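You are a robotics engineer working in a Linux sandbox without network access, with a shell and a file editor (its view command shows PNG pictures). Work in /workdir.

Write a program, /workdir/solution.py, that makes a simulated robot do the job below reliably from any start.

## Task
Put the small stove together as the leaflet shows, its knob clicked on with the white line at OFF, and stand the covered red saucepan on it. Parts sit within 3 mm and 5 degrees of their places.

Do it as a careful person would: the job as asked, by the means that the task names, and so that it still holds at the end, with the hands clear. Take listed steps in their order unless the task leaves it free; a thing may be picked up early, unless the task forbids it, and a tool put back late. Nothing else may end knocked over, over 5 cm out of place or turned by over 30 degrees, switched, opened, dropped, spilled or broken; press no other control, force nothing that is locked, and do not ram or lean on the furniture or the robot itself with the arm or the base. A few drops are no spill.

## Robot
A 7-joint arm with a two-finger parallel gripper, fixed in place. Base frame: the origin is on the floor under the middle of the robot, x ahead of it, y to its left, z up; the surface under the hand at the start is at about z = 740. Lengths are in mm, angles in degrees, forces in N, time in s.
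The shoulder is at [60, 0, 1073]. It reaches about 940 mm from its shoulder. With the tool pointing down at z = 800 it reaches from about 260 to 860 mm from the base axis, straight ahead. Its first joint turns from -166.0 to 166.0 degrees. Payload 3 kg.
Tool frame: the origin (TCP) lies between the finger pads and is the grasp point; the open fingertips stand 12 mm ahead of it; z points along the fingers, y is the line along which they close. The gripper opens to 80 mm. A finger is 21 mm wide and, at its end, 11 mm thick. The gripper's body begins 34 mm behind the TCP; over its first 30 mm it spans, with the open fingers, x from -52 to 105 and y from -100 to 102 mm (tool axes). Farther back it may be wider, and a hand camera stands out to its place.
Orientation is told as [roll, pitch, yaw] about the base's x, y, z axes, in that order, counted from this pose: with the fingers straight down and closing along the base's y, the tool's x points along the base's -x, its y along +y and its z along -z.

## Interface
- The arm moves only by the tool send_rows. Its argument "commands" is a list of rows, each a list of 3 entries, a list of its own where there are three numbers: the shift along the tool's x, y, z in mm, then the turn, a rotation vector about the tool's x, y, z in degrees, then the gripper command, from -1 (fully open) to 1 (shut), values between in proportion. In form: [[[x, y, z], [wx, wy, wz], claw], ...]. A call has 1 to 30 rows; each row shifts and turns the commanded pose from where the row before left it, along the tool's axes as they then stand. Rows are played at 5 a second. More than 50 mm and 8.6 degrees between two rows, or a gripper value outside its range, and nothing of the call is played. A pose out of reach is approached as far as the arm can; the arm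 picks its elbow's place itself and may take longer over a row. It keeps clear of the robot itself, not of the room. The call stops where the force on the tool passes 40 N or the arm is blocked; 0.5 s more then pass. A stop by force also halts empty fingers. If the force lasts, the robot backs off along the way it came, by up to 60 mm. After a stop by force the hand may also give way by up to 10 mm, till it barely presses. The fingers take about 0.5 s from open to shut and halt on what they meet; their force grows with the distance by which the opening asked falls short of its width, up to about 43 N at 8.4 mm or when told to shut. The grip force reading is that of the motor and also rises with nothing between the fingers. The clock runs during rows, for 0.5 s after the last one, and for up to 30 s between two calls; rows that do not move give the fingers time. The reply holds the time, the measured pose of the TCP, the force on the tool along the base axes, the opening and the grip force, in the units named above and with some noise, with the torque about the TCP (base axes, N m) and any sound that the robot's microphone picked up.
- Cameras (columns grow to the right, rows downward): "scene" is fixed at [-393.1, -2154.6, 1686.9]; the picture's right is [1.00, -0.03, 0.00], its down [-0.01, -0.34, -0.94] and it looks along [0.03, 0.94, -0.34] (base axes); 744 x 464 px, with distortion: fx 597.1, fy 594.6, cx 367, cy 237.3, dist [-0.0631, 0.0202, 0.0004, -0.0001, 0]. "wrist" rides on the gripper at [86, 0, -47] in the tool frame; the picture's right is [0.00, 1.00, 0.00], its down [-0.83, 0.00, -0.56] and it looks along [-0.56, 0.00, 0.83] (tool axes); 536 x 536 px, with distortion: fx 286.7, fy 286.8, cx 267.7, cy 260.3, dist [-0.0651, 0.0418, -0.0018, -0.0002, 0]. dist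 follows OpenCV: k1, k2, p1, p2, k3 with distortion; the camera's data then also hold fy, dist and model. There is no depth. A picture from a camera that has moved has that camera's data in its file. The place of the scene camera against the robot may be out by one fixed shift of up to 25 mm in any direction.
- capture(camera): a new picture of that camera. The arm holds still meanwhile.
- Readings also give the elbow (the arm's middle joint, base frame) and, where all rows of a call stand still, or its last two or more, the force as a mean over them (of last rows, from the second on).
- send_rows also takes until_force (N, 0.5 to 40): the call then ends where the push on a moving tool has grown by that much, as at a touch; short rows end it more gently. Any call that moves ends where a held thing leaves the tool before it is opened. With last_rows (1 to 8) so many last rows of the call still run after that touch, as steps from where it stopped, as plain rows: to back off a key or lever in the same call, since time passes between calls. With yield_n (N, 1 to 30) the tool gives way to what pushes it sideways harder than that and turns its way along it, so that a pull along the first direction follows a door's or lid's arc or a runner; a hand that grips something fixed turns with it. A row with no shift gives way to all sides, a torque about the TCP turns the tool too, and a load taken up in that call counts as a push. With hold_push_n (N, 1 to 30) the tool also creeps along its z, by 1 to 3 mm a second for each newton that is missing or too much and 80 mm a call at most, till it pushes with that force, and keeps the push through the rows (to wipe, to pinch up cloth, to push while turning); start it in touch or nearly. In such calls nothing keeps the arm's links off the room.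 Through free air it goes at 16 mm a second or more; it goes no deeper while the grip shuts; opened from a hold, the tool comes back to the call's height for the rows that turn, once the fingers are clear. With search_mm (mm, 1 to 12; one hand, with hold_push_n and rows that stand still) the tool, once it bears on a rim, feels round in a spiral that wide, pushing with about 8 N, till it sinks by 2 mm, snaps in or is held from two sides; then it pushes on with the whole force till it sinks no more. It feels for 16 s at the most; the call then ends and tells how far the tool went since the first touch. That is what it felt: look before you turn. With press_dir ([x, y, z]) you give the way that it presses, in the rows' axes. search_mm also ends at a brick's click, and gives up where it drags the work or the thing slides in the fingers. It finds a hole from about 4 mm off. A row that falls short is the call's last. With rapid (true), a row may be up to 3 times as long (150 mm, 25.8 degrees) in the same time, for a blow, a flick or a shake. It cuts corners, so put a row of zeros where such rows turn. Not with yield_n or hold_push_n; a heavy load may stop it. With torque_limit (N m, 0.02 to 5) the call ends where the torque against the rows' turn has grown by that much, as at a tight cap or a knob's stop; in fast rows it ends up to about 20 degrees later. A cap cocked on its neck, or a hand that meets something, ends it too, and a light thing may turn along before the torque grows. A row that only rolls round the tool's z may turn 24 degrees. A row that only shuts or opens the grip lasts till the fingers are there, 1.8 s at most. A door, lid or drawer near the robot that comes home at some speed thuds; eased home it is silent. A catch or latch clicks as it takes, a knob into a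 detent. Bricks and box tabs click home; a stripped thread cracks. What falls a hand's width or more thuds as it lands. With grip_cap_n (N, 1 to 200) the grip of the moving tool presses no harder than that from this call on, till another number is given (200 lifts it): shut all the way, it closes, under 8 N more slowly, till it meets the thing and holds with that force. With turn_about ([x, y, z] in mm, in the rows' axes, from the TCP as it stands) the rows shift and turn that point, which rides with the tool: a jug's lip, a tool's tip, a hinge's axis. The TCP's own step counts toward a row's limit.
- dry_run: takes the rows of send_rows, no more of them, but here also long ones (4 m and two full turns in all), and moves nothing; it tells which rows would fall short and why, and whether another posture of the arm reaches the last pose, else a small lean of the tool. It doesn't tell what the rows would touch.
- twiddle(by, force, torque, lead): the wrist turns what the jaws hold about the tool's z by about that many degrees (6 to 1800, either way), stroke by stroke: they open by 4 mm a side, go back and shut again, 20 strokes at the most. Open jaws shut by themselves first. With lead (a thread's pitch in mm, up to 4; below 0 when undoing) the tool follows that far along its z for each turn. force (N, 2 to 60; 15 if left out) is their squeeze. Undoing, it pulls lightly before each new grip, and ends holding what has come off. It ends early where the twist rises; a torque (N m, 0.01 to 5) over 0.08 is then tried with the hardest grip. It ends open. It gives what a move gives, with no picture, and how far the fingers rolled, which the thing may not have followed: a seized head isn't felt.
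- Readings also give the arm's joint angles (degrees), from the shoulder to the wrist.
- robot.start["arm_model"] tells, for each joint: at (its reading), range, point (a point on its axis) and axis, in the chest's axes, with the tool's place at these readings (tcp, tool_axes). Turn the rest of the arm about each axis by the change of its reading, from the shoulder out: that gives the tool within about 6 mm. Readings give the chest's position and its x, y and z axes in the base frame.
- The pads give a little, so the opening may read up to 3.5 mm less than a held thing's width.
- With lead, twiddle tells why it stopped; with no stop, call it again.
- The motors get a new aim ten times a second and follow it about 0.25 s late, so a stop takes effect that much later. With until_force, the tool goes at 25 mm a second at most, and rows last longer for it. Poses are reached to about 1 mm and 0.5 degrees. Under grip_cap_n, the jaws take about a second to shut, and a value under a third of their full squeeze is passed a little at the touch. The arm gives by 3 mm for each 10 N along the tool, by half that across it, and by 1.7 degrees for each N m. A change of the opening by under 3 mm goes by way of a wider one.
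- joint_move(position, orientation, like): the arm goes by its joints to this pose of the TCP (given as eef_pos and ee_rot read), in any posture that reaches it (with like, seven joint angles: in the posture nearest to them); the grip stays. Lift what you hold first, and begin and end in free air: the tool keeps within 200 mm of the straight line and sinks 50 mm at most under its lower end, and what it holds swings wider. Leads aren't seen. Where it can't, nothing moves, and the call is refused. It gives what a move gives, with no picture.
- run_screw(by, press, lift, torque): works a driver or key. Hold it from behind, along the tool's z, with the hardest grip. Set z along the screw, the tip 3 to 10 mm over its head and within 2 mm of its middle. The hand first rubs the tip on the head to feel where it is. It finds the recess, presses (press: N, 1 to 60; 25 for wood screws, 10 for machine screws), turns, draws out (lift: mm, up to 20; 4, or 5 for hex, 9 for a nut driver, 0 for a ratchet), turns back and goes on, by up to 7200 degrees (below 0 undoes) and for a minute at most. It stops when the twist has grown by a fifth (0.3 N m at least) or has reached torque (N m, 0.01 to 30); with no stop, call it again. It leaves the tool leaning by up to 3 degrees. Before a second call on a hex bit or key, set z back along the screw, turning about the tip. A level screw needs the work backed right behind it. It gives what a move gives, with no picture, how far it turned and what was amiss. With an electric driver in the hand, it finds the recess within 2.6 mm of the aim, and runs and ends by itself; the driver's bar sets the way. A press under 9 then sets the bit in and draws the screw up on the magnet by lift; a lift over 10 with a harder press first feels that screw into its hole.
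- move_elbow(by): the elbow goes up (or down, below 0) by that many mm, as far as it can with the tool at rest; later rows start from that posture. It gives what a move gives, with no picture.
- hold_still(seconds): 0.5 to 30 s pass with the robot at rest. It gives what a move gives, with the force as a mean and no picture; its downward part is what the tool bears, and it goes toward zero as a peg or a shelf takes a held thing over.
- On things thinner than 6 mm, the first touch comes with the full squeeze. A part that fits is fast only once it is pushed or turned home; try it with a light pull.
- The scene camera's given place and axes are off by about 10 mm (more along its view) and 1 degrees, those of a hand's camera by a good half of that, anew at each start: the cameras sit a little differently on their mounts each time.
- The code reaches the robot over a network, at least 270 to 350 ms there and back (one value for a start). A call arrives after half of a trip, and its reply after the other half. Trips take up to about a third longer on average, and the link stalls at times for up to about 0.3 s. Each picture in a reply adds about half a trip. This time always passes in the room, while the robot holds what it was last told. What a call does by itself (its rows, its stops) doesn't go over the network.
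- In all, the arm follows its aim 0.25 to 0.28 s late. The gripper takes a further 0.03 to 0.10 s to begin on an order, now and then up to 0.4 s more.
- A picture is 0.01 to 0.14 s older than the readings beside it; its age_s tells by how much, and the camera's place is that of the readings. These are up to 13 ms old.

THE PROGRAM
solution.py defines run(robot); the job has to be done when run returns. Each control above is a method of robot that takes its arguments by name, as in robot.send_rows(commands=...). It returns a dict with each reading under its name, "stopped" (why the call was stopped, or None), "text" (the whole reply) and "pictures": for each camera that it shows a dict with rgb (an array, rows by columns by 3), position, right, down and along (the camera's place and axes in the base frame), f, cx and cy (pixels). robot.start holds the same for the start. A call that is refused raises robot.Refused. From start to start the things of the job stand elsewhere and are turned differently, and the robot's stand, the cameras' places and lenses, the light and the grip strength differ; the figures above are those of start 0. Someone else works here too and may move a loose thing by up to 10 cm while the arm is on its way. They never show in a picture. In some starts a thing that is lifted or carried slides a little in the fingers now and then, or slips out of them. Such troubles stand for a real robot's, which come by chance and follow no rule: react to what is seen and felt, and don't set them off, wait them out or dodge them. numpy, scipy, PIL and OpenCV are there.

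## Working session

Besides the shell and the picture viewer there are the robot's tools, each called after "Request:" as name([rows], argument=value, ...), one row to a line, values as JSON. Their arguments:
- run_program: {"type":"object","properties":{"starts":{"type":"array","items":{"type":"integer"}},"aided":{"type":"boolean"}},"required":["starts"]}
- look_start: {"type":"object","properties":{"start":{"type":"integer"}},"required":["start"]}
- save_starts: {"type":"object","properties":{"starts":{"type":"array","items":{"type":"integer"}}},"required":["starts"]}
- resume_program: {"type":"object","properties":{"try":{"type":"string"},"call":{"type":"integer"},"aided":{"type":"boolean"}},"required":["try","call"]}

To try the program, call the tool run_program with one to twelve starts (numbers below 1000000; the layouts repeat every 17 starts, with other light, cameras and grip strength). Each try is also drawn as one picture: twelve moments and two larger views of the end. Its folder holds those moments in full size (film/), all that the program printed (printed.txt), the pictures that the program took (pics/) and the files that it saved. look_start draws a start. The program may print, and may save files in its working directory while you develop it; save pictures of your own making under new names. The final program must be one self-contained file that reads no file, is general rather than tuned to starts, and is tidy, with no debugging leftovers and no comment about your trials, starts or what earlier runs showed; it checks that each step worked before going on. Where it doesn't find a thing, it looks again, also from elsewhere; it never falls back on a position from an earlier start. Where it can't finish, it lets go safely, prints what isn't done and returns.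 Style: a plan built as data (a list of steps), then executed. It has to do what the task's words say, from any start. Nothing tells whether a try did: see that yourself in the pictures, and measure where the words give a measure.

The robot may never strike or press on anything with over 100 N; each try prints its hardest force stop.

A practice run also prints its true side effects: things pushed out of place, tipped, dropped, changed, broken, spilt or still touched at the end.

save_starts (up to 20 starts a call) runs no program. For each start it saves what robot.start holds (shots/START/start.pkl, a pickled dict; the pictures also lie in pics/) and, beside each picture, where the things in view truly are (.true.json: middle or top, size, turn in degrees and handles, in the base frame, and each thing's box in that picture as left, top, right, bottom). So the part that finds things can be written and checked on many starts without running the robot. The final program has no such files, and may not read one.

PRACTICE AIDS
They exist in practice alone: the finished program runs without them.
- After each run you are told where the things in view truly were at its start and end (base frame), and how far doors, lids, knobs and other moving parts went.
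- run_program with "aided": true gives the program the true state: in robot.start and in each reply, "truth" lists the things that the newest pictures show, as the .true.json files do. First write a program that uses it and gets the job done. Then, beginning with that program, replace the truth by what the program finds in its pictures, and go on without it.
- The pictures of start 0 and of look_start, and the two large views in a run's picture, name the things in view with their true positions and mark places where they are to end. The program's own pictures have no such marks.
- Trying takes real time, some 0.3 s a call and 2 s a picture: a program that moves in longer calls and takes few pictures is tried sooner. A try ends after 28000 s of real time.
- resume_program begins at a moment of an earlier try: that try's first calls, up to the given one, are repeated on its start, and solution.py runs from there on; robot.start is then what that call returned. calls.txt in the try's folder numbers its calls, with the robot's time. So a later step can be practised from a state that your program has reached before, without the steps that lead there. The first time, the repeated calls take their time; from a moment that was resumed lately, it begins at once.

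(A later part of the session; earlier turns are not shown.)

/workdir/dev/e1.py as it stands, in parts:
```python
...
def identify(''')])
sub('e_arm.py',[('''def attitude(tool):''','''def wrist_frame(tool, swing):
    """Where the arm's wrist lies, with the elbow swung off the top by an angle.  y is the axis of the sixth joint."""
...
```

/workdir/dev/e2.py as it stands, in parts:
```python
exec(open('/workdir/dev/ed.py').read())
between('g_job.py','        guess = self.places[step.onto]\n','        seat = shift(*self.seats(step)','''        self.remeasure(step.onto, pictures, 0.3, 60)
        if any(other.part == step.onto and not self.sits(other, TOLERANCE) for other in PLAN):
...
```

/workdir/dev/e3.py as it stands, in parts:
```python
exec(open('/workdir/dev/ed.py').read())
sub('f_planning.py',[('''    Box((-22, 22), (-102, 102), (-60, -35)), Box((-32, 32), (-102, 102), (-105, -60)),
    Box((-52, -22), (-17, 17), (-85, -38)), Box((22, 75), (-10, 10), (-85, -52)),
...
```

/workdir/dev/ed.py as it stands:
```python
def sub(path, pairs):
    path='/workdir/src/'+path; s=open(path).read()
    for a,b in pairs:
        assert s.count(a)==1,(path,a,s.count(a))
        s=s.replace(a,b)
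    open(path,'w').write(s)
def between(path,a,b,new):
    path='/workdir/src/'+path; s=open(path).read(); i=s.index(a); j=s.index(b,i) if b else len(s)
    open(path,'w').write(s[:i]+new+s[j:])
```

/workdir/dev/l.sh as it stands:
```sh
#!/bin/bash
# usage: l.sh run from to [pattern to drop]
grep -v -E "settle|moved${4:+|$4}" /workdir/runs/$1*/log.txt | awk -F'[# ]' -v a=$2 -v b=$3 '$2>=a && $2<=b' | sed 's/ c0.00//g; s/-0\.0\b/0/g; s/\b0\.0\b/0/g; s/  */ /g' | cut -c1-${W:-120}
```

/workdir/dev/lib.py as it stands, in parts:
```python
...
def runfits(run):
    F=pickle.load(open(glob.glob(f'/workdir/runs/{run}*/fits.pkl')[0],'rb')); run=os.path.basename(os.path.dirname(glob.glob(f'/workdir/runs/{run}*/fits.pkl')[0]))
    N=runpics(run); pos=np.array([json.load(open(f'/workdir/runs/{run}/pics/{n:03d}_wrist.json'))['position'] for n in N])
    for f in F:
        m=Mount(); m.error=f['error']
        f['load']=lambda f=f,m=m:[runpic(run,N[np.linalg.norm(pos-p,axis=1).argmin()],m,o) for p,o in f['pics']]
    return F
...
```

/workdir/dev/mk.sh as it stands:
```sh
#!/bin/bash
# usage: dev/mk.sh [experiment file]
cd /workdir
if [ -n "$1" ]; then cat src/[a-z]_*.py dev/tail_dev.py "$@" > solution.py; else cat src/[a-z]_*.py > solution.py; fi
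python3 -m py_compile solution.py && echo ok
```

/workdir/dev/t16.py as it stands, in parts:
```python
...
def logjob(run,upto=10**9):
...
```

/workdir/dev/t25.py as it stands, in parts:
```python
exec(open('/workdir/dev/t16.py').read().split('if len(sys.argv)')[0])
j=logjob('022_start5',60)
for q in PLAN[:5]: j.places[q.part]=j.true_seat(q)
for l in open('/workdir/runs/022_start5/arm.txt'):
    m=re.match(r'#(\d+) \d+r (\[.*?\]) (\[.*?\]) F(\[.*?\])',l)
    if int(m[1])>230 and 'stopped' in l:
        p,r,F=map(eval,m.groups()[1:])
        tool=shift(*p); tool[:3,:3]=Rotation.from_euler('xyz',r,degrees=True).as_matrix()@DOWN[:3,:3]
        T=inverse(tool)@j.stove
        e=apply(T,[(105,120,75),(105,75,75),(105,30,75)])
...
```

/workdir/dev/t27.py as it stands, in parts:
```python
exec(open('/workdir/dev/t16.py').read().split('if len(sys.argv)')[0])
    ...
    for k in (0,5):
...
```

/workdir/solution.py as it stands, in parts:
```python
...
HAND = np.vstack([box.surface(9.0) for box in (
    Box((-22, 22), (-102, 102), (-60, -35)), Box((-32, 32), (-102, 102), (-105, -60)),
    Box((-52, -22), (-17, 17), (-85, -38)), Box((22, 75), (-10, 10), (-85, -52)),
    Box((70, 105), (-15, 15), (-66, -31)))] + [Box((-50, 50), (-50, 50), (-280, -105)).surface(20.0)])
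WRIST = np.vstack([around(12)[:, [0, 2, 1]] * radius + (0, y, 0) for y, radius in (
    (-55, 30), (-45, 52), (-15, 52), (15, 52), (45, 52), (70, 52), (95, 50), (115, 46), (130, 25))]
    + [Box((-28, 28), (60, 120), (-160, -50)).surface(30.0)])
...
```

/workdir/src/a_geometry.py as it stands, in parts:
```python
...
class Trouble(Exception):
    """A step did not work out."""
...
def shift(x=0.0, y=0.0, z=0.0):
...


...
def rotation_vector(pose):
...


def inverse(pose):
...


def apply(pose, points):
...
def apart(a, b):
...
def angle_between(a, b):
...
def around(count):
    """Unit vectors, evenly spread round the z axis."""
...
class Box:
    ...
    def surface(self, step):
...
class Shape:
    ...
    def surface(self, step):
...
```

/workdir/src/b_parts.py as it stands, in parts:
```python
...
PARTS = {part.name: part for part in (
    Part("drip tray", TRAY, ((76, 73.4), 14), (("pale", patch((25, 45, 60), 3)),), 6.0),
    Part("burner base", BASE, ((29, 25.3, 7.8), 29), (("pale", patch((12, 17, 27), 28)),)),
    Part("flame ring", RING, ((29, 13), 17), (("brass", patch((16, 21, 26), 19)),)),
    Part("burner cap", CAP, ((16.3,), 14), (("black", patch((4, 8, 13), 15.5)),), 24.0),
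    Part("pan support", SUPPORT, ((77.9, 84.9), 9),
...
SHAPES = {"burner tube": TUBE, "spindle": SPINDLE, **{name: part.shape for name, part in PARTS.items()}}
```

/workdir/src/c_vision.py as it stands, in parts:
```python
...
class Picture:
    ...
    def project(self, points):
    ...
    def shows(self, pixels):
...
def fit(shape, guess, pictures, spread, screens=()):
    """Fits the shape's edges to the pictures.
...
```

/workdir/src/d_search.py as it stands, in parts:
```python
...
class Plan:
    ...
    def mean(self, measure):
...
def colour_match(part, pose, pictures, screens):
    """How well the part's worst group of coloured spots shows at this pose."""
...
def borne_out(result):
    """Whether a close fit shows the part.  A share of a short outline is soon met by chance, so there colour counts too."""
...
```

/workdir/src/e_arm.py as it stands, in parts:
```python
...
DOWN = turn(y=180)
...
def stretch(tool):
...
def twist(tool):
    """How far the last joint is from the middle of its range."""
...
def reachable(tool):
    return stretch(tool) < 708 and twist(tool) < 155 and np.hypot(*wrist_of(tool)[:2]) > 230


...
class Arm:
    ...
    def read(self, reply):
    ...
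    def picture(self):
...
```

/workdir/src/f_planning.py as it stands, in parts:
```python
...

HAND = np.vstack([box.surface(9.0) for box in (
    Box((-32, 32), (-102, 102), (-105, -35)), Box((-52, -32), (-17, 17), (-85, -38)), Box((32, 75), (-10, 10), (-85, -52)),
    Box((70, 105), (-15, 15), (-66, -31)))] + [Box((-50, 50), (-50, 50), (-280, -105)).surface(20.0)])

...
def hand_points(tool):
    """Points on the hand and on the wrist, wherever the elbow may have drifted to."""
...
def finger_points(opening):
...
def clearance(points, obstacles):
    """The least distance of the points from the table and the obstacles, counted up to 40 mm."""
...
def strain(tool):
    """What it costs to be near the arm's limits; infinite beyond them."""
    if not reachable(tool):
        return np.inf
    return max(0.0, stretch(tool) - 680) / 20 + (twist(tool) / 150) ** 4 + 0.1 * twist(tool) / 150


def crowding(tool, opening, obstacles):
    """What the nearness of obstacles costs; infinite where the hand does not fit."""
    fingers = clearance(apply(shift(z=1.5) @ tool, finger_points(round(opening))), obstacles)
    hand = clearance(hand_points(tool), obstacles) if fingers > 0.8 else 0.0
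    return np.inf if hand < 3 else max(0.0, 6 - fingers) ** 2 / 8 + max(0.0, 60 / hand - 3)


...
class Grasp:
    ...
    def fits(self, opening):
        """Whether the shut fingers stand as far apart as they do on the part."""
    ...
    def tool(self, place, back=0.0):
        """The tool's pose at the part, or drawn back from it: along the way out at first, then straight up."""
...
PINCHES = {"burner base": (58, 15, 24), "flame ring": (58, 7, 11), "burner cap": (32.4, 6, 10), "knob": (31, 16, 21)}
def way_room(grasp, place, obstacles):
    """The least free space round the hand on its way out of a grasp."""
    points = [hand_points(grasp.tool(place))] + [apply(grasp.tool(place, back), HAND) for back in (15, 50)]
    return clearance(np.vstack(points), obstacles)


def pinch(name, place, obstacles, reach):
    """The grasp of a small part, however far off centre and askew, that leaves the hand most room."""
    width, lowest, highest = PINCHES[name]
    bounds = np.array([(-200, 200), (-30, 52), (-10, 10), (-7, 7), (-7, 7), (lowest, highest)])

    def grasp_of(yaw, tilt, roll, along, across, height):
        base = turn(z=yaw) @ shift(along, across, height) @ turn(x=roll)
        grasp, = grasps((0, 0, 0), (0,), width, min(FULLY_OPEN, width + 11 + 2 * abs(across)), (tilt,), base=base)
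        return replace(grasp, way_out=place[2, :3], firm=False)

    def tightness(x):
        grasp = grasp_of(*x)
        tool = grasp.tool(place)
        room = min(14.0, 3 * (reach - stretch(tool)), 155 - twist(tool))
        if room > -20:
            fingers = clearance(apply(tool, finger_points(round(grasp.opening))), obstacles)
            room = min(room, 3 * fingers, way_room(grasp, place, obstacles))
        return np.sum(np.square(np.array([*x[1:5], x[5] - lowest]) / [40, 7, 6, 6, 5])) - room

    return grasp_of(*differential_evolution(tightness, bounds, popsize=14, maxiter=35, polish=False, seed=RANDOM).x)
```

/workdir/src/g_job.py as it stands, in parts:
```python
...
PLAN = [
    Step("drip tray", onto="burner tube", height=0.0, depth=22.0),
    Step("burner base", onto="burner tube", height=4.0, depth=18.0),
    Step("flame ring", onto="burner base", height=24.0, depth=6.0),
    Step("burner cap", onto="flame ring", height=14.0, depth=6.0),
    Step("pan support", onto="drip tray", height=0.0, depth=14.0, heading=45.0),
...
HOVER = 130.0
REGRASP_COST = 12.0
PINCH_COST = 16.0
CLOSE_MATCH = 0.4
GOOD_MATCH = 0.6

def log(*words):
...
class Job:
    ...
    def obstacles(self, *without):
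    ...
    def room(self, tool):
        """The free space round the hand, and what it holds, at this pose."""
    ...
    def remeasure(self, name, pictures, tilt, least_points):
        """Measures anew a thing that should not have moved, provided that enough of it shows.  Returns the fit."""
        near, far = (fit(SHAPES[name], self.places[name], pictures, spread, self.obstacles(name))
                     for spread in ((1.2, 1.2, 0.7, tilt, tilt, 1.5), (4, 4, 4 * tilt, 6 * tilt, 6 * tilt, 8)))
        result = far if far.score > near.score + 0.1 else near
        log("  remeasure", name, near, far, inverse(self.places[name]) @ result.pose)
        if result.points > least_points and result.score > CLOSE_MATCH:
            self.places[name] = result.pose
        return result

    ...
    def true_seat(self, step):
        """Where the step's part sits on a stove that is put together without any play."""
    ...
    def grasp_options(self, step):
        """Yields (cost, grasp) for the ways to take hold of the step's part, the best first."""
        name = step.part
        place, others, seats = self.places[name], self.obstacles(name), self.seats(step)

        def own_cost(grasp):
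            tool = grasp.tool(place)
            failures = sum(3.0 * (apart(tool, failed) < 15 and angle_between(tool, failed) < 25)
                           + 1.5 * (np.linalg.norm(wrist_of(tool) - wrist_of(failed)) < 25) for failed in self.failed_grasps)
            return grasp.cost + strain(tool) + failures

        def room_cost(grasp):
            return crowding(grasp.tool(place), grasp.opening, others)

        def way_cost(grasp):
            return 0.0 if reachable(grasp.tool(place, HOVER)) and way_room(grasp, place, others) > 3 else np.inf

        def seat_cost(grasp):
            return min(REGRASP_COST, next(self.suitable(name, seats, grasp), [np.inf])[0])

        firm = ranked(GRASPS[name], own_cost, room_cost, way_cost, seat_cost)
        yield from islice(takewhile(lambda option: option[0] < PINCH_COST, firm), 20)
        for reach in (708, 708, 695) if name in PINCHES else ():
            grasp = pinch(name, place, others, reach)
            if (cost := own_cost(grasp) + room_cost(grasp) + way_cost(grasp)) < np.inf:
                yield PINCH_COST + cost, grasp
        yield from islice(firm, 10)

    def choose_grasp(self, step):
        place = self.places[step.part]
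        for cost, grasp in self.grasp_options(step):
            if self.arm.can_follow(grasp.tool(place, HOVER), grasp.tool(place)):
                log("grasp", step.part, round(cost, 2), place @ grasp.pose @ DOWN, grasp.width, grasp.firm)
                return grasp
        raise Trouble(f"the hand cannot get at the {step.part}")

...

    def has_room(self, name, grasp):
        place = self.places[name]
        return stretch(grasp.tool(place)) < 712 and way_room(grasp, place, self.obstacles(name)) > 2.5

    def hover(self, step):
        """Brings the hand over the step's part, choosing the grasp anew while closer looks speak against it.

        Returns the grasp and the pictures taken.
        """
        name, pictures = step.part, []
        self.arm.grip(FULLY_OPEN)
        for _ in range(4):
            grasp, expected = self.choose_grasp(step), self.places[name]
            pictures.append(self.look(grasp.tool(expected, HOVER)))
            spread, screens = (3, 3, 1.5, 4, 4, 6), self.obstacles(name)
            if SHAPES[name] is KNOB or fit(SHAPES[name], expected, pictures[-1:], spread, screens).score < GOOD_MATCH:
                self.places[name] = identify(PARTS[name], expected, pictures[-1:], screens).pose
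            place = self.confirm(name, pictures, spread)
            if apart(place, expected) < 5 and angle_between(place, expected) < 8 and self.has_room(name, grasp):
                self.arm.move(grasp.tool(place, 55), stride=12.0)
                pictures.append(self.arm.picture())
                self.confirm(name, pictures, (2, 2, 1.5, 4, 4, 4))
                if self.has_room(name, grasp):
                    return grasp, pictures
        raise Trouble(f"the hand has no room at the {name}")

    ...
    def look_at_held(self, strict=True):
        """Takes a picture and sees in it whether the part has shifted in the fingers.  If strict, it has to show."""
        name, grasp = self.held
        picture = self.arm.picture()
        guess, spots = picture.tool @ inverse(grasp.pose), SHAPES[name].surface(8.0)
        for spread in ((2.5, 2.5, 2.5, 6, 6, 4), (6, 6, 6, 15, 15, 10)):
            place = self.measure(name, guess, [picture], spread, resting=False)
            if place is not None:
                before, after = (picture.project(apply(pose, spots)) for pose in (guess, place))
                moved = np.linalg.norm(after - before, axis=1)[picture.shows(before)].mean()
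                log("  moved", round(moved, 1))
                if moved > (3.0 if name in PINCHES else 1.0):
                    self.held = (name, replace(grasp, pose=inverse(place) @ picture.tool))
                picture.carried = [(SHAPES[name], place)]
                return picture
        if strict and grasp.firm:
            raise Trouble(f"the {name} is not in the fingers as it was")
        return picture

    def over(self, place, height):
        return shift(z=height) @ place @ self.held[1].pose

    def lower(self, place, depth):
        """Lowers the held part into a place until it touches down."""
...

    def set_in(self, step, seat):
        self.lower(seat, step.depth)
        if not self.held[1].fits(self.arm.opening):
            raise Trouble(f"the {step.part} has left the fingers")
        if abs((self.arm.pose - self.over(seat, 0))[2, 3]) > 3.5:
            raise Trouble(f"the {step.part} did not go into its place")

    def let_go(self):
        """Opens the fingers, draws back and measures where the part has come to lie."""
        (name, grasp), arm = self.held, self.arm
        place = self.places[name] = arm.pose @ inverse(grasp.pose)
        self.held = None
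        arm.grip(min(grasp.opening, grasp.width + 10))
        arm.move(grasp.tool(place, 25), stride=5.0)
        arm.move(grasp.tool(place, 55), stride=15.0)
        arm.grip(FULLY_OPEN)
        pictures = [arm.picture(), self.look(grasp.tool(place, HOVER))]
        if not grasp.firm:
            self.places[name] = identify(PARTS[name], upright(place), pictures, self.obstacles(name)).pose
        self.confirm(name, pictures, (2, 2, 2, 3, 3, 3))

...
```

```bash
cd /workdir && dev/l.sh 022_start15 62 125 | cut -c1-105; echo ...; dev/l.sh 022_start15 300 383| cut -c1-105;  sed -n '/^#7[3-9] /p;/^#34[5-9] /p;/^#35[0-1] /p' runs/022_start15/arm.txt | cut -c1-150; grep -c leant runs/022*/arm.txt
```

```text
#66 sharpen [s0.70 n221] (-0.2 -0.1 0.1|0 0 0)
#66 stove (480.0 381.7 746.0|0 0 44.8)
#66 STEP drip tray 1
#68 grasp drip tray 0.72 (127.8 435.8 765.7|-13.5 -24.9 117.9) 2.6 True
#70 measure drip tray 1 [s0.69 c1.00 n399] (0.3 0 -0.5|-0.3 -0.8 0) 0
#72 measure drip tray 2 [s0.67 c1.00 n805] (-0.1 -0.1 0.3|0 0 0) 0
#75 at grasp None (0.8 -0.2 0|0 0 0)
#76 measure drip tray 3 [s0.66 c1.00 n1105] (-0.1 0 0.2|0 0 0) 0
#77 gripped 3.9 [-0.3 0.4 1.6] (-0.1 0 -0.3|-0.1 0 0)
#79 TROUBLE the arm was stopped: stopped in row 1: the held thing left the tool; the commanded pose is no
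#82 STEP drip tray 2
#92 found drip tray [s0.78 c1.00 n1103] (-136.1 266.4 0.5|0.3 0 -44.8)
#94 grasp drip tray 0.96 (137.2 425.5 765.4|-12.4 -27.4 127.6) 2.6 True
#96 measure drip tray 1 [s0.67 c1.00 n399] (0.3 -0.1 -0.9|-0.3 -0.1 0) 0
#98 measure drip tray 2 [s0.66 c1.00 n806] (-0.2 -0.1 0.4|0 0 0) 0
#101 at grasp None (0.2 0.3 0|0 0 -0.1)
#102 measure drip tray 3 [s0.66 c1.00 n1102] (0 -0.1 0.1|0 0 0) 0
#103 gripped 2.1 [-0.4 -0.2 1.2] (0.1 0 0.1|-0.2 -0.1 0)
#106 measure drip tray 1 [s0.60 c1.00 n275] (-1.0 0.4 1.0|0.4 -0.8 0) 1.2
#110 measure drip tray 1 [s0.55 c1.00 n275] (0 -0.1 0.1|0 0.1 0) 0.1
#113 measure drip tray 1 [s0.58 c1.00 n275] (0 -0.2 0.1|0 0.1 0) 0.1
#113 remeasure burner tube [s0.51 n179] [s0.54 n178] (-0.4 0.3 0.1|0 -0.1 0)
#115 measure drip tray 1 [s0.58 c1.00 n275] (0.1 0 0|0 0 0) 0.1
#118 down stopped in row 27: [-0.5 -0.2 -0.3] (-0.7 -0.1 -0.4|0.2 0.1 -0.1)
#125 measure drip tray 2 [s0.58 c1.00 n769] (0.2 -0.2 0|-0.2 -0.1 0) 0
#125 seated (-0.2 0.5 -0.5|0 0 -105.1)
#125 STEP burner base 1
...
#300 measure saucepan 2 [s0.74 c0.31 n551] (0 0 0.4|0 0 0) 0
#303 at grasp None (0.4 0.4 0.2|0.2 0.1 -0.1)
#304 measure saucepan 3 [s0.67 c0.47 n744] (0.2 0 -0.5|0 0 -0.1) 0
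#305 gripped 17.8 [-0.9 -0.2 0.5] (0 -0.1 -0.2|-0.1 -0.1 0)
#308 measure saucepan 1 [s0.65 c0.81 n153] (0.2 -0.1 -0.3|1.4 -0.3 1.3) 1.3
#313 measure saucepan 1 [s0.37 c0.99 n172] (-0.6 0.5 -4.2|-1.8 2.0 -1.7) 2.7
#316 measure saucepan 1 [s0.71 c0.98 n151] (6.2 -0.6 -4.1|0.5 -8.0 0.9) 8.2
#316 remeasure pan support [s0.03 n147] [s0.03 n101] (-0.4 0.6 0|0 0 0.3)
#318 measure saucepan 1 [s0.86 c1.00 n155] (0.4 0.2 -0.2|-0.4 -0.2 -0.5) 0.5
#319 down stopped in row 10: [0.5 0.5 -1.7] (-0.6 -0.7 0.8|-0.2 0.3 0)
#326 measure saucepan 2 [s0.81 c0.96 n620] (1.1 -0.3 -0.6|0.2 -0.3 0.2) 0
#326 seated (0.7 -1.0 0.3|0 0 0.2)
#326 STEP lid 1
#328 grasp lid 0.01 (733.7 281.1 780.6|0.4 0 60.0) 25.2 True
#330 measure lid 1 [s0.72 c0.98 n178] (0 -0.1 0.1|-0.3 -0.2 0) 0
#332 measure lid 2 [s0.65 c0.95 n382] (0 -0.1 0.3|0 0 0) 0
#335 at grasp None (0.3 -0.7 0.7|-0.1 0.1 0)
#336 measure lid 3 [s0.62 c0.88 n571] (0 0.1 0.3|0 0 0) 0
#337 gripped 24.5 [0 0.5 -0.2] (0 0.1 -0.2|0 0 0)
#340 measure lid 1 [s0.64 c0.72 n135] (0.1 0.1 0|0.2 -0.1 0) 0.2
#344 measure lid 1 [s0.62 c0.71 n135] (0.1 0.1 0|0.3 0 0) 0.3
#347 measure lid 1 [s0.66 c0.72 n135] (0.1 0.1 0|0.3 0 0) 0.2
#347 remeasure saucepan [s0.71 n376] [s0.72 n376] (0.1 -0.2 0.1|-0.2 -0.4 0)
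#349 measure lid 1 [s0.64 c0.71 n135] (0.1 0.1 0|0.3 -0.1 0) 0.2
#350 down stopped in row 8: [0.1 0.1 0.9] (0.4 0.4 7.6|0.3 0 -0.1)
#350 TROUBLE the lid did not go into its place
#352 STEP lid 2
#356 measure lid 1 [s0.62 c0.77 n138] (1.2 -0.8 -3.3|-1.1 -2.9 0) 3.2
#359 measure lid 1 [s0.65 c0.77 n138] (0 0 0|-0.1 0 0) 0.5
#359 remeasure saucepan [s0.72 n371] [s0.72 n371] (0.1 0.2 0|-0.1 -0.1 0)
#361 measure lid 1 [s0.65 c0.74 n139] (0 0.1 0|-0.2 -0.1 0) 0.2
#362 down stopped in row 14: [-0.6 -0.7 0.7] (0.3 0.5 0.9|0.2 0.2 0)
#369 measure lid 2 [s0.68 c0.95 n381] (0.1 -0.2 -0.2|-0.2 -0.2 0) 0
#369 seated (1.2 0.4 0.6|0 0 -15.0)
#380 unwound [39.9, -19.3, 6.2, 132.0, 2.2, 66.7, -2.0]
#382 remeasure lid [s0.76 n513] [s0.76 n513] (0.1 0 0.1|0 -0.1 0)
#382 remeasure saucepan [s0.68 n228] [s0.67 n224] (-1.2 -0.5 -0.4|0.2 0.6 0.1)
#382 remeasure knob [s0.72 n249] [s0.73 n249] (0.3 0.2 0.2|0 0 -0.3)
#382 remeasure pan support [s0.65 n1033] [s0.65 n1034] (0.3 0.2 0.1|0.1 0 0)
#382 remeasure burner cap [s0.00 n0] [s0.00 n0] (0 0 0|0 0 0)
#382 remeasure flame ring [s0.00 n0] [s0.00 n0] (0 0 0|0 0 0)
#382 remeasure burner base [s0.00 n0] [s0.00 n0] (0 0 0|0 0 0)
#382 remeasure drip tray [s0.65 n592] [s0.65 n592] (0.1 0.5 0.1|0.2 -0.1 0)
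#73 1r [118.6, 430.3, 816.4] [-24.0, 0.1, 120.0] F[-0.2, 1.0, -0.1] w11.2 q[79.5, 13.1, 0.5, 147.6, -79.9, 18.6, 36.7] 
#74 6r [118.8, 429.8, 787.2] [-24.0, 0.0, 119.9] F[1.2, -0.5, 0.8] w11.2 q[79.9, 18.7, -0.2, 144.7, -88.1, 18.0, 45.2] 
#75 10r [127.9, 434.4, 764.6] [-24.0, 0.1, 120.0] F[-0.5, 0.3, -0.8] w11.2 q[79.4, 23.5, -0.9, 141.3, -93.6, 17.5, 49.9] 
#77 1r [127.7, 434.4, 764.9] [-23.9, 0.1, 120.0] F[-0.3, 0.4, 1.6] w3.9 q[79.3, 23.4, -0.9, 141.4, -93.4, 17.4, 49.7] 
#78 5r [127.8, 434.0, 788.7] [-24.0, 0.0, 119.9] F[0.8, -0.1, 0.0] w0.0 q[78.7, 18.9, -0.2, 144.0, -87.7, 17.7, 43.6] 
#79 8r [127.8, 434.1, 788.6] [-24.0, 0.0, 119.9] F[-0.3, 0.6, 0.6] w0.0 q[78.6, 18.9, -0.2, 144.0, -87.8, 17.7, 43.6] stopped in row 1: the held thing
#346 5r [479.6, 400.6, 1022.7] [0.0, 0.2, 90.0] F[-0.3, -0.2, -1.6] w24.5 q[3.8, 10.9, 41.7, 115.2, -8.8, 57.1, -40.2] 
#348 7r [480.2, 381.5, 993.7] [0.0, 0.3, 90.0] F[0.5, -0.7, -1.7] w24.5 q[2.7, 10.9, 40.8, 119.7, -9.2, 52.5, -41.4] 
#350 16r [480.7, 381.3, 988.6] [0.3, 0.0, 89.6] F[0.1, 0.1, 0.9] w24.3 q[-0.6, 12.2, 44.2, 119.9, -10.5, 52.1, -40.1] stopped in row 8: the force on t
#351 5r [480.0, 381.5, 1013.2] [0.3, 0.0, 89.6] F[0.8, 0.3, -1.5] w24.3 q[-1.2, 9.6, 44.8, 118.6, -8.0, 55.0, -41.7] 
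runs/022_start15/arm.txt:0
runs/022_start5/arm.txt:0
runs/022_start8/arm.txt:0
runs/022_start9/arm.txt:0
```

```bash
cd /workdir && cat > dev/e4.py <<'E'
exec(open('/workdir/dev/ed.py').read())
sub('e_arm.py',[('stretch(tool) < 708 and','stretch(tool) < 716 and')])
sub('f_planning.py',[('''    return max(0.0, stretch(tool) - 680) / 20 + (twist(tool) / 150) ** 4 + 0.1 * twist(tool) / 150''',
'''    length, roll = stretch(tool), twist(tool) / 150
    return max(0.0, (length - 680) / 20, 2 * (length - 706)) + roll ** 4 + 0.1 * roll'''),
('def pinch(name, place, obstacles, reach):','def pinch(name, place, obstacles, reach, offset):'),
('''    """The grasp of a small part, however far off centre and askew, that leaves the hand most room."""''',
'''    """The grasp of a small part, askew and up to an offset off its middle, that leaves the hand most room."""'''),
('(-10, 10), (-7, 7), (-7, 7), (lowest, highest)','(-10, 10), (-offset, offset), (-7, 7), (lowest, highest)')])
sub('g_job.py',[('''        for reach in (708, 708, 695) if name in PINCHES else ():
            grasp = pinch(name, place, others, reach)''','''        for reach, offset in PINCH_LIMITS if name in PINCHES else ():
            grasp = pinch(name, place, others, reach, offset)'''),
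('PINCH_COST = 16.0\n','PINCH_COST = 16.0\nPINCH_LIMITS = ((708, 7), (711, 9), (715, 11), (715, 11), (695, 7))\n'),
('stretch(grasp.tool(place)) < 712','stretch(grasp.tool(place)) < 716.5')])
between('g_job.py','        guess, spots = picture.tool @ inverse(grasp.pose)','    def over(','''        guess, spots = picture.tool @ inverse(grasp.pose), SHAPES[name].surface(8.0)
        result = examine_round(PARTS[name], guess, [picture], SLIDES, self.obstacles())
        log("  held", name, result, inverse(guess) @ result.pose)
        if borne_out(result):
            before, after = (picture.project(apply(pose, spots)) for pose in (guess, result.pose))
            if np.linalg.norm(after - before, axis=1)[picture.shows(before)].mean() > (3.0 if name in PINCHES else 1.0):
                self.held = (name, replace(grasp, pose=inverse(result.pose) @ picture.tool))
            picture.carried = [(SHAPES[name], result.pose)]
        elif strict and grasp.firm:
            raise Trouble(f"the {name} is not in the fingers as it was")
        return picture

''')
sub('g_job.py',[('''        result = examine_round(PARTS[name], guess, [picture], SLIDES, self.obstacles())
''','''        result = fit_widening(SHAPES[name], guess, [picture], SLIDES, self.obstacles())
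        result.colour = colour_match(PARTS[name], result.pose, [picture], ())
'''),('CLOSE_MATCH = 0.4\n','SLIDES = ((2.5, 2.5, 2.5, 6, 6, 4), (6, 6, 6, 15, 15, 10), (6, 6, 6, 15, 15, 10))\nCLOSE_MATCH = 0.4\n'),
('''        near, far = (fit(SHAPES[name], self.places[name], pictures, spread, self.obstacles(name))
                     for spread in ((1.2, 1.2, 0.7, tilt, tilt, 1.5), (4, 4, 4 * tilt, 6 * tilt, 6 * tilt, 8)))
        result = far if far.score > near.score + 0.1 else near
        log("  remeasure", name, near, far, inverse(self.places[name]) @ result.pose)
''','''        spreads = ((1.2, 1.2, 0.7, tilt, tilt, 1.5), (4, 4, 4 * tilt, 6 * tilt, 6 * tilt, 8))
        result = fit_widening(SHAPES[name], self.places[name], pictures, spreads, self.obstacles(name))
        log("  remeasure", name, result, inverse(self.places[name]) @ result.pose)
''')])
between('g_job.py','    def set_in(','    def let_go(','''    def set_in(self, step, seat):
        """Lowers the held part onto its seat, shifting it a little if it comes down on a rim."""
        for offset in (np.zeros(3), *1.4 * around(4)):
            self.lower(shift(*offset) @ seat, step.depth)
            if not self.held[1].fits(self.arm.opening):
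                raise Trouble(f"the {step.part} has left the fingers")
            if abs((self.arm.pose - self.over(seat, 0))[2, 3]) < 3.5:
                return
        raise Trouble(f"the {step.part} did not go into its place")

''')
s=open('/workdir/src/c_vision.py').read()
s+='''

def fit_widening(shape, guess, pictures, spreads, screens):
    """Fits with each spread in turn, going on from the last fit only where the next is clearly better."""
    best = fit(shape, guess, pictures, spreads[0], screens)
    for spread in spreads[1:]:
        result = fit(shape, best.pose, pictures, spread, screens)
        if result.score > best.score + 0.08 and result.points > 0.6 * best.points:
            best = result
    return best
'''
open('/workdir/src/c_vision.py','w').write(s)
E
python3 dev/e4.py && python3 dev/t27.py 5 8 && cat > dev/t30.py <<'E'
exec(open('/workdir/dev/lib.py').read())
for run,calls in (('022_start15',(313,316,356)),('021_start7',(370,373,375,423,461))):
  for f in runfits(run):
    if f['call'] in calls:
        p=f['load']()[-1]; t=time.time()
        r=fit_widening(SHAPES[f['name']],f['guess'],[p],SLIDES,())
        d=inverse(f['guess'])@r.pose; print(f['call'],f['name'],round(r.score,2),r.points,d[:3,3],rotation_vector(d),round(time.time()-t,1))
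E
python3 dev/t30.py
```

```text
5 0 [140. 133.  -1.] hd 42 radial 20 vert stretch 734 NONE
5 5 [140. 133.  -1.] hd 42 radial 20 vert stretch 734 NONE
8 0 [149.  50.  -0.] hd 45 radial 13 vert stretch 657 cost  33.7 lean 12 room 3.3 st 696
8 5 [149.  50.  -0.] hd 45 radial 13 vert stretch 657 cost  33.3 lean 12 room 3.4 st 696
313 saucepan 0.76 168 [ 5.75 -0.26 -8.62] [-1.67 -5.76  1.18] 0.3
316 saucepan 0.72 151 [ 6.21 -0.54 -4.09] [ 0.47 -8.01  0.89] 0.3
356 lid 0.63 138 [ 1.17 -0.81 -3.24] [-1.12 -2.86 -0.  ] 0.3
370 saucepan 0.78 189 [  7.31  -0.19 -11.07] [-0.4  -5.84  0.16] 0.3
373 saucepan 0.77 186 [ 5.81  1.18 -6.61] [ 0.15 -1.94 -0.56] 0.3
375 saucepan 0.84 186 [ 1.52 -0.33 -1.79] [-1.08 -0.33 -0.54] 0.3
423 lid 0.67 156 [-0.79  0.61 -2.41] [1.38 1.91 0.  ] 0.2
461 lid 0.73 155 [-1.36  0.44 -2.94] [ 2.28  2.81 -0.  ] 0.2
```

```bash
cd /workdir && cat > dev/t31.py <<'E'
exec(open('/workdir/dev/t16.py').read().split('if len(sys.argv)')[0])
j=logjob(sys.argv[1],60)
for q in PLAN[:int(sys.argv[2])]: j.places[q.part]=j.true_seat(q)
place=j.places['knob']; others=j.obstacles('knob'); print(len(HAND),len(WRIST))
for lim in PINCH_LIMITS:
    t=time.time(); g=pinch('knob',place,others,*lim); tool=g.tool(place)
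    print(lim,'tip',apply(inverse(j.stove)@tool,[0,0,12]).round(0),'rot',rotation_vector(inverse(j.stove)@tool@DOWN).round(0),'room',round(way_room(g,place,others),1),'fing',round(clearance(apply(tool,finger_points(round(g.opening))),others),1),'st',round(stretch(tool)),round(stretch(g.tool(place,HOVER))),'tw',round(twist(tool)),round(time.time()-t),flush=True)
E
python3 dev/t31.py 022_start5 5 > /tmp/a0 & python3 dev/t31.py 022_start8 0 > /tmp/a1; wait; cat /tmp/a0 /tmp/a1
```

```text
1460 162
(708, 7) tip [148. 137.  19.] rot [  20.   -4. -177.] room 0.2 fing 14.5 st 708 699 tw 114 21
(711, 9) tip [148. 137.  20.] rot [ -1. -11.   1.] room 1.3 fing 16.8 st 711 703 tw 66 22
(715, 11) tip [149. 138.  19.] rot [  17.   -3. -179.] room 2.0 fing 15.5 st 714 706 tw 114 28
(715, 11) tip [148. 138.  19.] rot [  16.   -1. -179.] room 1.8 fing 16.4 st 714 707 tw 114 28
(695, 7) tip [149. 136.  20.] rot [  26.   -1. -176.] room -2.2 fing 16.5 st 696 685 tw 115 27
1460 162
(708, 7) tip [146.  51.  21.] rot [ 16.   7. 141.] room 5.2 fing 12.4 st 706 705 tw 84 23
(711, 9) tip [144.  48.  21.] rot [ -15.    6. -151.] room 3.2 fing 14.4 st 697 695 tw 152 32
(715, 11) tip [142.  50.  22.] rot [ 1. 17. -6.] room 8.5 fing 18.8 st 712 711 tw 63 27
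(715, 11) tip [141.  49.  22.] rot [ 1. 17. -5.] room 8.7 fing 19.0 st 712 711 tw 62 29
(695, 7) tip [145.  49.  21.] rot [ 12.   0. 179.] room 2.5 fing 19.9 st 682 679 tw 122 27
```

```bash
cd /workdir && cat > dev/e5.py <<'E'
exec(open('/workdir/dev/ed.py').read())
sub('f_planning.py',[('''    points = [hand_points(grasp.tool(place))] + [apply(grasp.tool(place, back), HAND) for back in (15, 50)]
    return clearance(np.vstack(points), obstacles)''','''    return clearance(np.vstack([apply(grasp.tool(place, back), HAND) for back in (0, 15, 50)]), obstacles)'''),
('return np.inf if hand < 3 else','return np.inf if hand < LEAST_ROOM else'),
('''

HAND = np.vstack''','''

LEAST_ROOM = 1.0
HAND = np.vstack'''),
('''[40, 7, 6, 6, 5])) - room
''','''[40, 7, 6, 6, 5])) - room - 3 * min(room, 5.0)
'''),('popsize=14, maxiter=35','popsize=14, maxiter=45')])
sub('g_job.py',[('way_room(grasp, place, others) > 3 else','way_room(grasp, place, others) > LEAST_ROOM else'),
('((708, 7), (711, 9), (715, 11), (715, 11), (695, 7))','((708, 7), (713, 9), (715, 11), (715, 11))'),
('''    def has_room(self, name, grasp):
        place = self.places[name]
        return stretch(grasp.tool(place)) < 716.5 and way_room(grasp, place, self.obstacles(name)) > 2.5
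''','''    def still_suits(self, name, grasp, expected):
        """Whether a grasp that was chosen for the expected pose of a part suits the pose last measured."""
        place, others = self.places[name], self.obstacles(name)
        return (apart(place, expected) < 5 and angle_between(place, expected) < 8 and stretch(grasp.tool(place)) < 716.5
                and way_room(grasp, place, others) > min(2.5, way_room(grasp, expected, others) - 1))
'''),
('if apart(place, expected) < 5 and angle_between(place, expected) < 8 and self.has_room(name, grasp):','if self.still_suits(name, grasp, expected):'),
('if self.has_room(name, grasp):','if self.still_suits(name, grasp, expected):')])
between('g_job.py','        for reach, offset in PINCH_LIMITS','    def choose_grasp','''        tight = []
        for reach, offset in PINCH_LIMITS if name in PINCHES else ():
            grasp = pinch(name, place, others, reach, offset)
            cost = PINCH_COST + own_cost(grasp) + room_cost(grasp) + way_cost(grasp)
            if cost < 1.7 * PINCH_COST:
                yield cost, grasp
            elif cost < np.inf:
                tight.append((cost, grasp))
        yield from sorted([*tight, *islice(firm, 10)], key=lambda option: option[0])

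''')
E
python3 dev/e5.py; python3 dev/t31.py 022_start5 5 > /tmp/a0 & python3 dev/t31.py 022_start8 0 > /tmp/a1; wait; cat /tmp/a0 /tmp/a1
```

```text
1460 162
(708, 7) tip [149. 140.  21.] rot [  20.   -3. -176.] room 1.5 fing 17.1 st 707 699 tw 116 13
(713, 9) tip [151. 140.  21.] rot [  21.   -8. -175.] room 3.2 fing 15.1 st 712 704 tw 116 12
(715, 11) tip [153. 140.  21.] rot [  0. -12.  -0.] room 4.6 fing 19.2 st 713 705 tw 66 12
(715, 11) tip [152. 139.  21.] rot [ -0. -11.  -0.] room 4.3 fing 18.8 st 714 706 tw 66 15
1460 162
(708, 7) tip [138.  51.  22.] rot [ -19.    7. -152.] room 4.8 fing 6.5 st 702 701 tw 150 13
(713, 9) tip [141.  49.  22.] rot [ 3. 17. -6.] room 8.2 fing 17.8 st 710 709 tw 62 14
(715, 11) tip [142.  48.  22.] rot [ 4. 17. -6.] room 8.6 fing 17.1 st 711 710 tw 62 15
(715, 11) tip [143.  50.  22.] rot [ 2. 17. -7.] room 8.3 fing 18.6 st 712 711 tw 63 17
```

```bash
cd /workdir && dev/mk.sh dev/full.py
```

```text
ok
```

Request:
run_program(starts=[5,9,0,1], aided=true)

```text
start 5: the program ran to its end; ended at 1970 s after 538 calls; force stops 0; side effects: none; picture: runs/023_start5/film.png
truly, at the start (base frame, mm): small steel stove middle [418.0, 506.0, 794.0], turned -48.0 degrees; drip tray middle [196.0, 627.0, 753.0], turned 132.0 degrees; burner base middle [684.0, 277.0, 761.0], turned 132.0 degrees; brass flame ring middle [765.0, 319.0, 756.0], turned 6.0 degrees; small pan support middle [256.0, 814.0, 778.0], turned 142.0 degrees; red saucepan middle [533.0, 251.0, 787.0], turned -48.0 degrees; red saucepan lid middle [623.0, 405.0, 764.0], turned 132.0 degrees; white work board middle [408.0, 510.0, 743.0], turned -48.0 degrees
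truly, at the end (base frame, mm): small steel stove middle [418.0, 506.0, 794.0], turned -48.0 degrees; drip tray middle [429.0, 530.0, 828.0], turned 158.0 degrees; burner base middle [429.0, 531.0, 840.0], turned 159.0 degrees; brass flame ring middle [429.0, 531.0, 859.0], turned -43.0 degrees; burner cap middle [429.0, 530.0, 871.0], turned 55.0 degrees; small pan support middle [430.0, 530.0, 853.0], turned 132.0 degrees; red saucepan middle [533.0, 251.0, 787.0], turned -48.0 degrees; red saucepan lid middle [623.0, 405.0, 764.0], turned 132.0 degrees; stove knob middle [445.0, 723.0, 760.0], turned 108.0 degrees; white work board middle [408.0, 510.0, 743.0], turned -48.0 degrees
#236 TROUBLE the hand has no room at the knob
#263 TROUBLE the hand met something on its way to the knob
#297 TROUBLE the hand met something on its way to the knob
#326 TROUBLE the hand met something on its way to the knob
#348 TROUBLE the hand met something on its way to the knob
#382 TROUBLE the hand met something on its way to the knob
#404 TROUBLE the hand met something on its way to the knob
#427 TROUBLE the hand met something on its way to the knob
#453 TROUBLE the hand has no room at the knob
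#477 TROUBLE the hand met something on its way to the knob
#500 TROUBLE the hand met something on its way to the knob
#524 TROUBLE the hand met something on its way to the knob
Stopped: the knob could not be put in its place.
Not in place: knob, saucepan, lid.
cpu 2260
tray 0.5/0 | base 1.3/0 | ring 1.3/0 | cap 0.5/0 | support 0.5/0/0d | knob 340.4/-77/156d | saucepan 244.4/-139/-160d | lid 230.3/-203

start 9: the program ran to its end; ended at 1089 s after 580 calls; force stops 2, the hardest at 40 N; side effects: none; picture: runs/023_start9/film.png
truly, at the start (base frame, mm): small steel stove middle [477.0, -35.0, 794.0], turned -91.0 degrees; drip tray middle [374.0, 232.0, 753.0], turned -167.0 degrees; burner base middle [496.0, -249.0, 761.0], turned -85.0 degrees; brass flame ring middle [667.0, -479.0, 750.0], turned -22.0 degrees; burner cap middle [300.0, 390.0, 754.0], turned -134.0 degrees; small pan support middle [595.0, 334.0, 778.0], turned 88.0 degrees; red saucepan middle [349.0, -378.0, 787.0], turned -78.0 degrees; red saucepan lid middle [623.0, -278.0, 764.0], turned 73.0 degrees; stove knob middle [627.0, 154.0, 760.0], turned -74.0 degrees; white work board middle [472.0, -25.0, 743.0], turned -91.0 degrees
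truly, at the end (base frame, mm): small steel stove middle [477.0, -35.0, 794.0], turned -91.0 degrees; drip tray middle [502.0, -24.0, 828.0], turned 42.0 degrees; burner base middle [503.0, -25.0, 840.0], turned -101.0 degrees; brass flame ring middle [502.0, -25.0, 859.0], turned -113.0 degrees; small pan support middle [502.0, -25.0, 853.0], turned 89.0 degrees; red saucepan middle [523.0, 28.0, 926.0], turned 70.0 degrees; red saucepan lid middle [503.0, -25.0, 967.0], turned 103.0 degrees; stove knob middle [378.0, -105.0, 837.0], turned -89.0 degrees; white work board middle [472.0, -25.0, 743.0], turned -91.0 degrees
#79 TROUBLE the arm was stopped: stopped in row 1: the held thing left the tool; the commanded pose is now the measured one
#301 TROUBLE the knob did not click on
#310 TROUBLE the knob is not in the fingers as it was
#415 TROUBLE the knob did not click on
#472 TROUBLE the knob did not click on
The stove is put together and the covered saucepan stands on it.
cpu 170
tray 1.5/0 | base 1.4/0 | ring 0.5/0 | cap 0.7/0 | support 0.5/0/0d | knob 0.8/0/2d | saucepan 1.8/0/1d | lid 1.4/0

start 0: the program ran to its end; ended at 2024 s after 722 calls; force stops 0; side effects: none; picture: runs/023_start0/film.png
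truly, at the start (base frame, mm): small steel stove middle [492.0, 57.0, 794.0], turned -89.0 degrees; drip tray middle [404.0, 294.0, 753.0], turned 91.0 degrees; burner base middle [577.0, -337.0, 761.0], turned -137.0 degrees; brass flame ring middle [666.0, -14.0, 756.0], turned -180.0 degrees; burner cap middle [314.0, 432.0, 754.0], turned 64.0 degrees; small pan support middle [617.0, 427.0, 778.0], turned 127.0 degrees; red saucepan middle [398.0, -276.0, 787.0], turned -84.0 degrees; red saucepan lid middle [580.0, -154.0, 764.0], turned 91.0 degrees; stove knob middle [662.0, 144.0, 760.0], turned 139.0 degrees; white work board middle [487.0, 67.0, 743.0], turned -89.0 degrees
truly, at the end (base frame, mm): small steel stove middle [492.0, 57.0, 794.0], turned -89.0 degrees; drip tray middle [517.0, 67.0, 828.0], turned 120.0 degrees; burner base middle [517.0, 68.0, 840.0], turned -91.0 degrees; brass flame ring middle [517.0, 69.0, 859.0], turned -44.0 degrees; burner cap middle [518.0, 68.0, 871.0], turned 5.0 degrees; small pan support middle [517.0, 67.0, 853.0], turned 91.0 degrees; red saucepan middle [398.0, -276.0, 787.0], turned -84.0 degrees; red saucepan lid middle [580.0, -154.0, 764.0], turned 91.0 degrees; stove knob middle [698.0, 288.0, 753.0], turned -11.0 degrees; white work board middle [487.0, 67.0, 743.0], turned -89.0 degrees
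#238 TROUBLE the arm was stopped: stopped in row 9: the held thing left the tool; the commanded pose is now the measured one
#322 TROUBLE the knob is not where it was
#406 TROUBLE the knob is not where it was
#466 TROUBLE the knob is not where it was
#550 TROUBLE the knob is not where it was
#635 TROUBLE the hand cannot get at the knob
#647 TROUBLE the hand cannot get at the knob
#659 TROUBLE the hand cannot get at the knob
#674 TROUBLE the hand cannot get at the knob
#686 TROUBLE the hand cannot get at the knob
#698 TROUBLE the hand cannot get at the knob
#710 TROUBLE the hand cannot get at the knob
Stopped: the knob could not be put in its place.
Not in place: knob, saucepan, lid.
cpu 1932
tray 0.8/0 | base 0.9/0 | ring 1.7/0 | cap 1.8/0 | support 0.8/0/0d | knob 429.9/-84/78d TILT127 | saucepan 311.6/-139/-155d | lid 230.4/-203

start 1: the program ran to its end; ended at 1088 s after 556 calls; force stops 0; side effects: none; picture: runs/023_start1/film.png
truly, at the start (base frame, mm): small steel stove middle [637.0, 8.0, 794.0], turned -90.0 degrees; drip tray middle [552.0, 246.0, 753.0], turned 90.0 degrees; burner base middle [664.0, -409.0, 760.0], turned -67.0 degrees; brass flame ring middle [781.0, -363.0, 756.0], turned 9.0 degrees; small pan support middle [722.0, 345.0, 778.0], turned 100.0 degrees; red saucepan middle [552.0, -259.0, 787.0], turned -90.0 degrees; red saucepan lid middle [722.0, -204.0, 764.0], turned 90.0 degrees
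truly, at the end (base frame, mm): small steel stove middle [637.0, 8.0, 794.0], turned -90.0 degrees; drip tray middle [663.0, 19.0, 828.0], turned 58.0 degrees; burner base middle [662.0, 17.0, 840.0], turned -37.0 degrees; brass flame ring middle [662.0, 17.0, 859.0], turned 39.0 degrees; small pan support middle [662.0, 19.0, 853.0], turned 90.0 degrees; red saucepan middle [682.0, 73.0, 926.0], turned 70.0 degrees; red saucepan lid middle [663.0, 18.0, 967.0], turned -167.0 degrees; stove knob middle [539.0, -64.0, 837.0], turned -86.0 degrees; white work board middle [632.0, 18.0, 743.0], turned -90.0 degrees
#160 TROUBLE the flame ring is not where it was
#291 TROUBLE the arm was stopped: stopped in row 18: the held thing left the tool; the commanded pose is now the measured one
#322 TROUBLE the hand met something on its way to the knob
#345 TROUBLE the hand met something on its way to the knob
#425 TROUBLE the arm was stopped: stopped in row 1: the held thing left the tool; the commanded pose is now the measured one
The stove is put together and the covered saucepan stands on it.
cpu 240
tray 1.8/0 | base 1.1/0 | ring 1.1/0 | cap 1.1/0 | support 1.1/0/0d | knob 0.5/0/4d | saucepan 0.8/0/0d | lid 1.5/0
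```

```bash
cd /workdir; sed -i 's/022_start5/023_start5/' dev/t25.py; python3 dev/t25.py; grep -E "at grasp|grasp knob" runs/023_start5/log.txt | sed -n '6,22p' | cut -c1-110
```

```text
263 [[-38.0, 24.0, -42.0], [-41.0, 69.0, -37.0], [-44.0, 113.0, -32.0]] supp [ -67.   90. -108.] 35 F [0.7 1.  0.5] 5.7
297 [[37.0, -20.0, -46.0], [37.0, -65.0, -45.0], [37.0, -110.0, -44.0]] supp [  60. -112.  -61.] 29 F [ 0.1 -0.2  0.5] 4.9
326 [[-37.0, 24.0, -43.0], [-42.0, 69.0, -37.0], [-47.0, 113.0, -32.0]] supp [ -69.   90. -108.] 37 F [-0.2  1.   1.3] 4.9
348 [[38.0, -21.0, -46.0], [38.0, -66.0, -45.0], [37.0, -111.0, -45.0]] supp [  59. -113.  -61.] 29 F [0.2 0.5 0.6] 5.1
382 [[-37.0, 25.0, -42.0], [-41.0, 69.0, -37.0], [-44.0, 114.0, -31.0]] supp [ -66.   91. -107.] 34 F [0.3 0.1 1.4] 5.9
404 [[38.0, -22.0, -45.0], [37.0, -66.0, -44.0], [35.0, -111.0, -44.0]] supp [  58. -112.  -61.] 28 F [0.5 0.2 1.5] 3.7
427 [[-37.0, 24.0, -43.0], [-43.0, 68.0, -38.0], [-49.0, 112.0, -32.0]] supp [ -70.   88. -108.] 38 F [-0.   0.1  1.6] 3.8
477 [[-38.0, 26.0, -43.0], [-43.0, 70.0, -37.0], [-48.0, 114.0, -31.0]] supp [ -69.   93. -107.] 37 F [ 0.  -0.7  0.6] 6.3
500 [[-37.0, 24.0, -42.0], [-41.0, 69.0, -37.0], [-45.0, 113.0, -31.0]] supp [ -67.   91. -107.] 35 F [-0.   0.6  0.5] 5.2
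524 [[-38.0, 24.0, -43.0], [-42.0, 68.0, -37.0], [-47.0, 113.0, -32.0]] supp [ -69.   90. -108.] 37 F [-0.   0.6  1.1] 4.8
#225 grasp knob 40.85 (446.6 735.7 778.4|21.4 -3.2 -131.5) 31 False
#228 grasp knob 41.11 (446.6 735.6 778.6|20.8 -2.5 -132.1) 31 False
#231 grasp knob 29.87 (447.4 737.5 780.4|26.7 -3.5 -129.1) 31 False
#234 grasp knob 32.77 (451.0 736.7 778.8|6.1 -14.6 42.0) 31 False
#249 grasp knob 40.23 (446.9 735.5 778.6|21.0 -2.4 -132.2) 31 False
#253 grasp knob 36.86 (449.3 734.6 780.4|4.3 -12.6 41.7) 31 False
#256 grasp knob 41.26 (447.2 735.2 778.6|20.1 -1.4 -133.4) 31 False
#263   at grasp stopped in row 11: (2.7 1.1 -7.9|-0.1 -0.1 0.3)
#278 grasp knob 43.3 (447.7 731.9 778.8|4.1 -11.1 42.2) 31 False
#283 grasp knob 44.76 (445.3 734.8 777.6|22.3 -3.8 -129.9) 31 False
#287 grasp knob 44.97 (447.2 735.6 778.9|20.3 -1.4 -133.1) 31 False
#290 grasp knob 42.57 (449.0 733.8 779.3|3.7 -11.7 41.5) 31 False
#297   at grasp stopped in row 10: (-0.7 -0.6 -4.5|-0.0 0.2 -0.4)
#312 grasp knob 44.5 (446.5 735.5 778.8|21.1 -2.6 -131.7) 31 False
#316 grasp knob 42.93 (448.5 733.2 780.0|4.3 -11.7 41.8) 31 False
#319 grasp knob 45.61 (446.8 735.3 778.5|20.6 -2.3 -132.3) 31 False
#326   at grasp stopped in row 10: (1.9 1.0 -6.9|0.1 -0.2 -0.0)
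```

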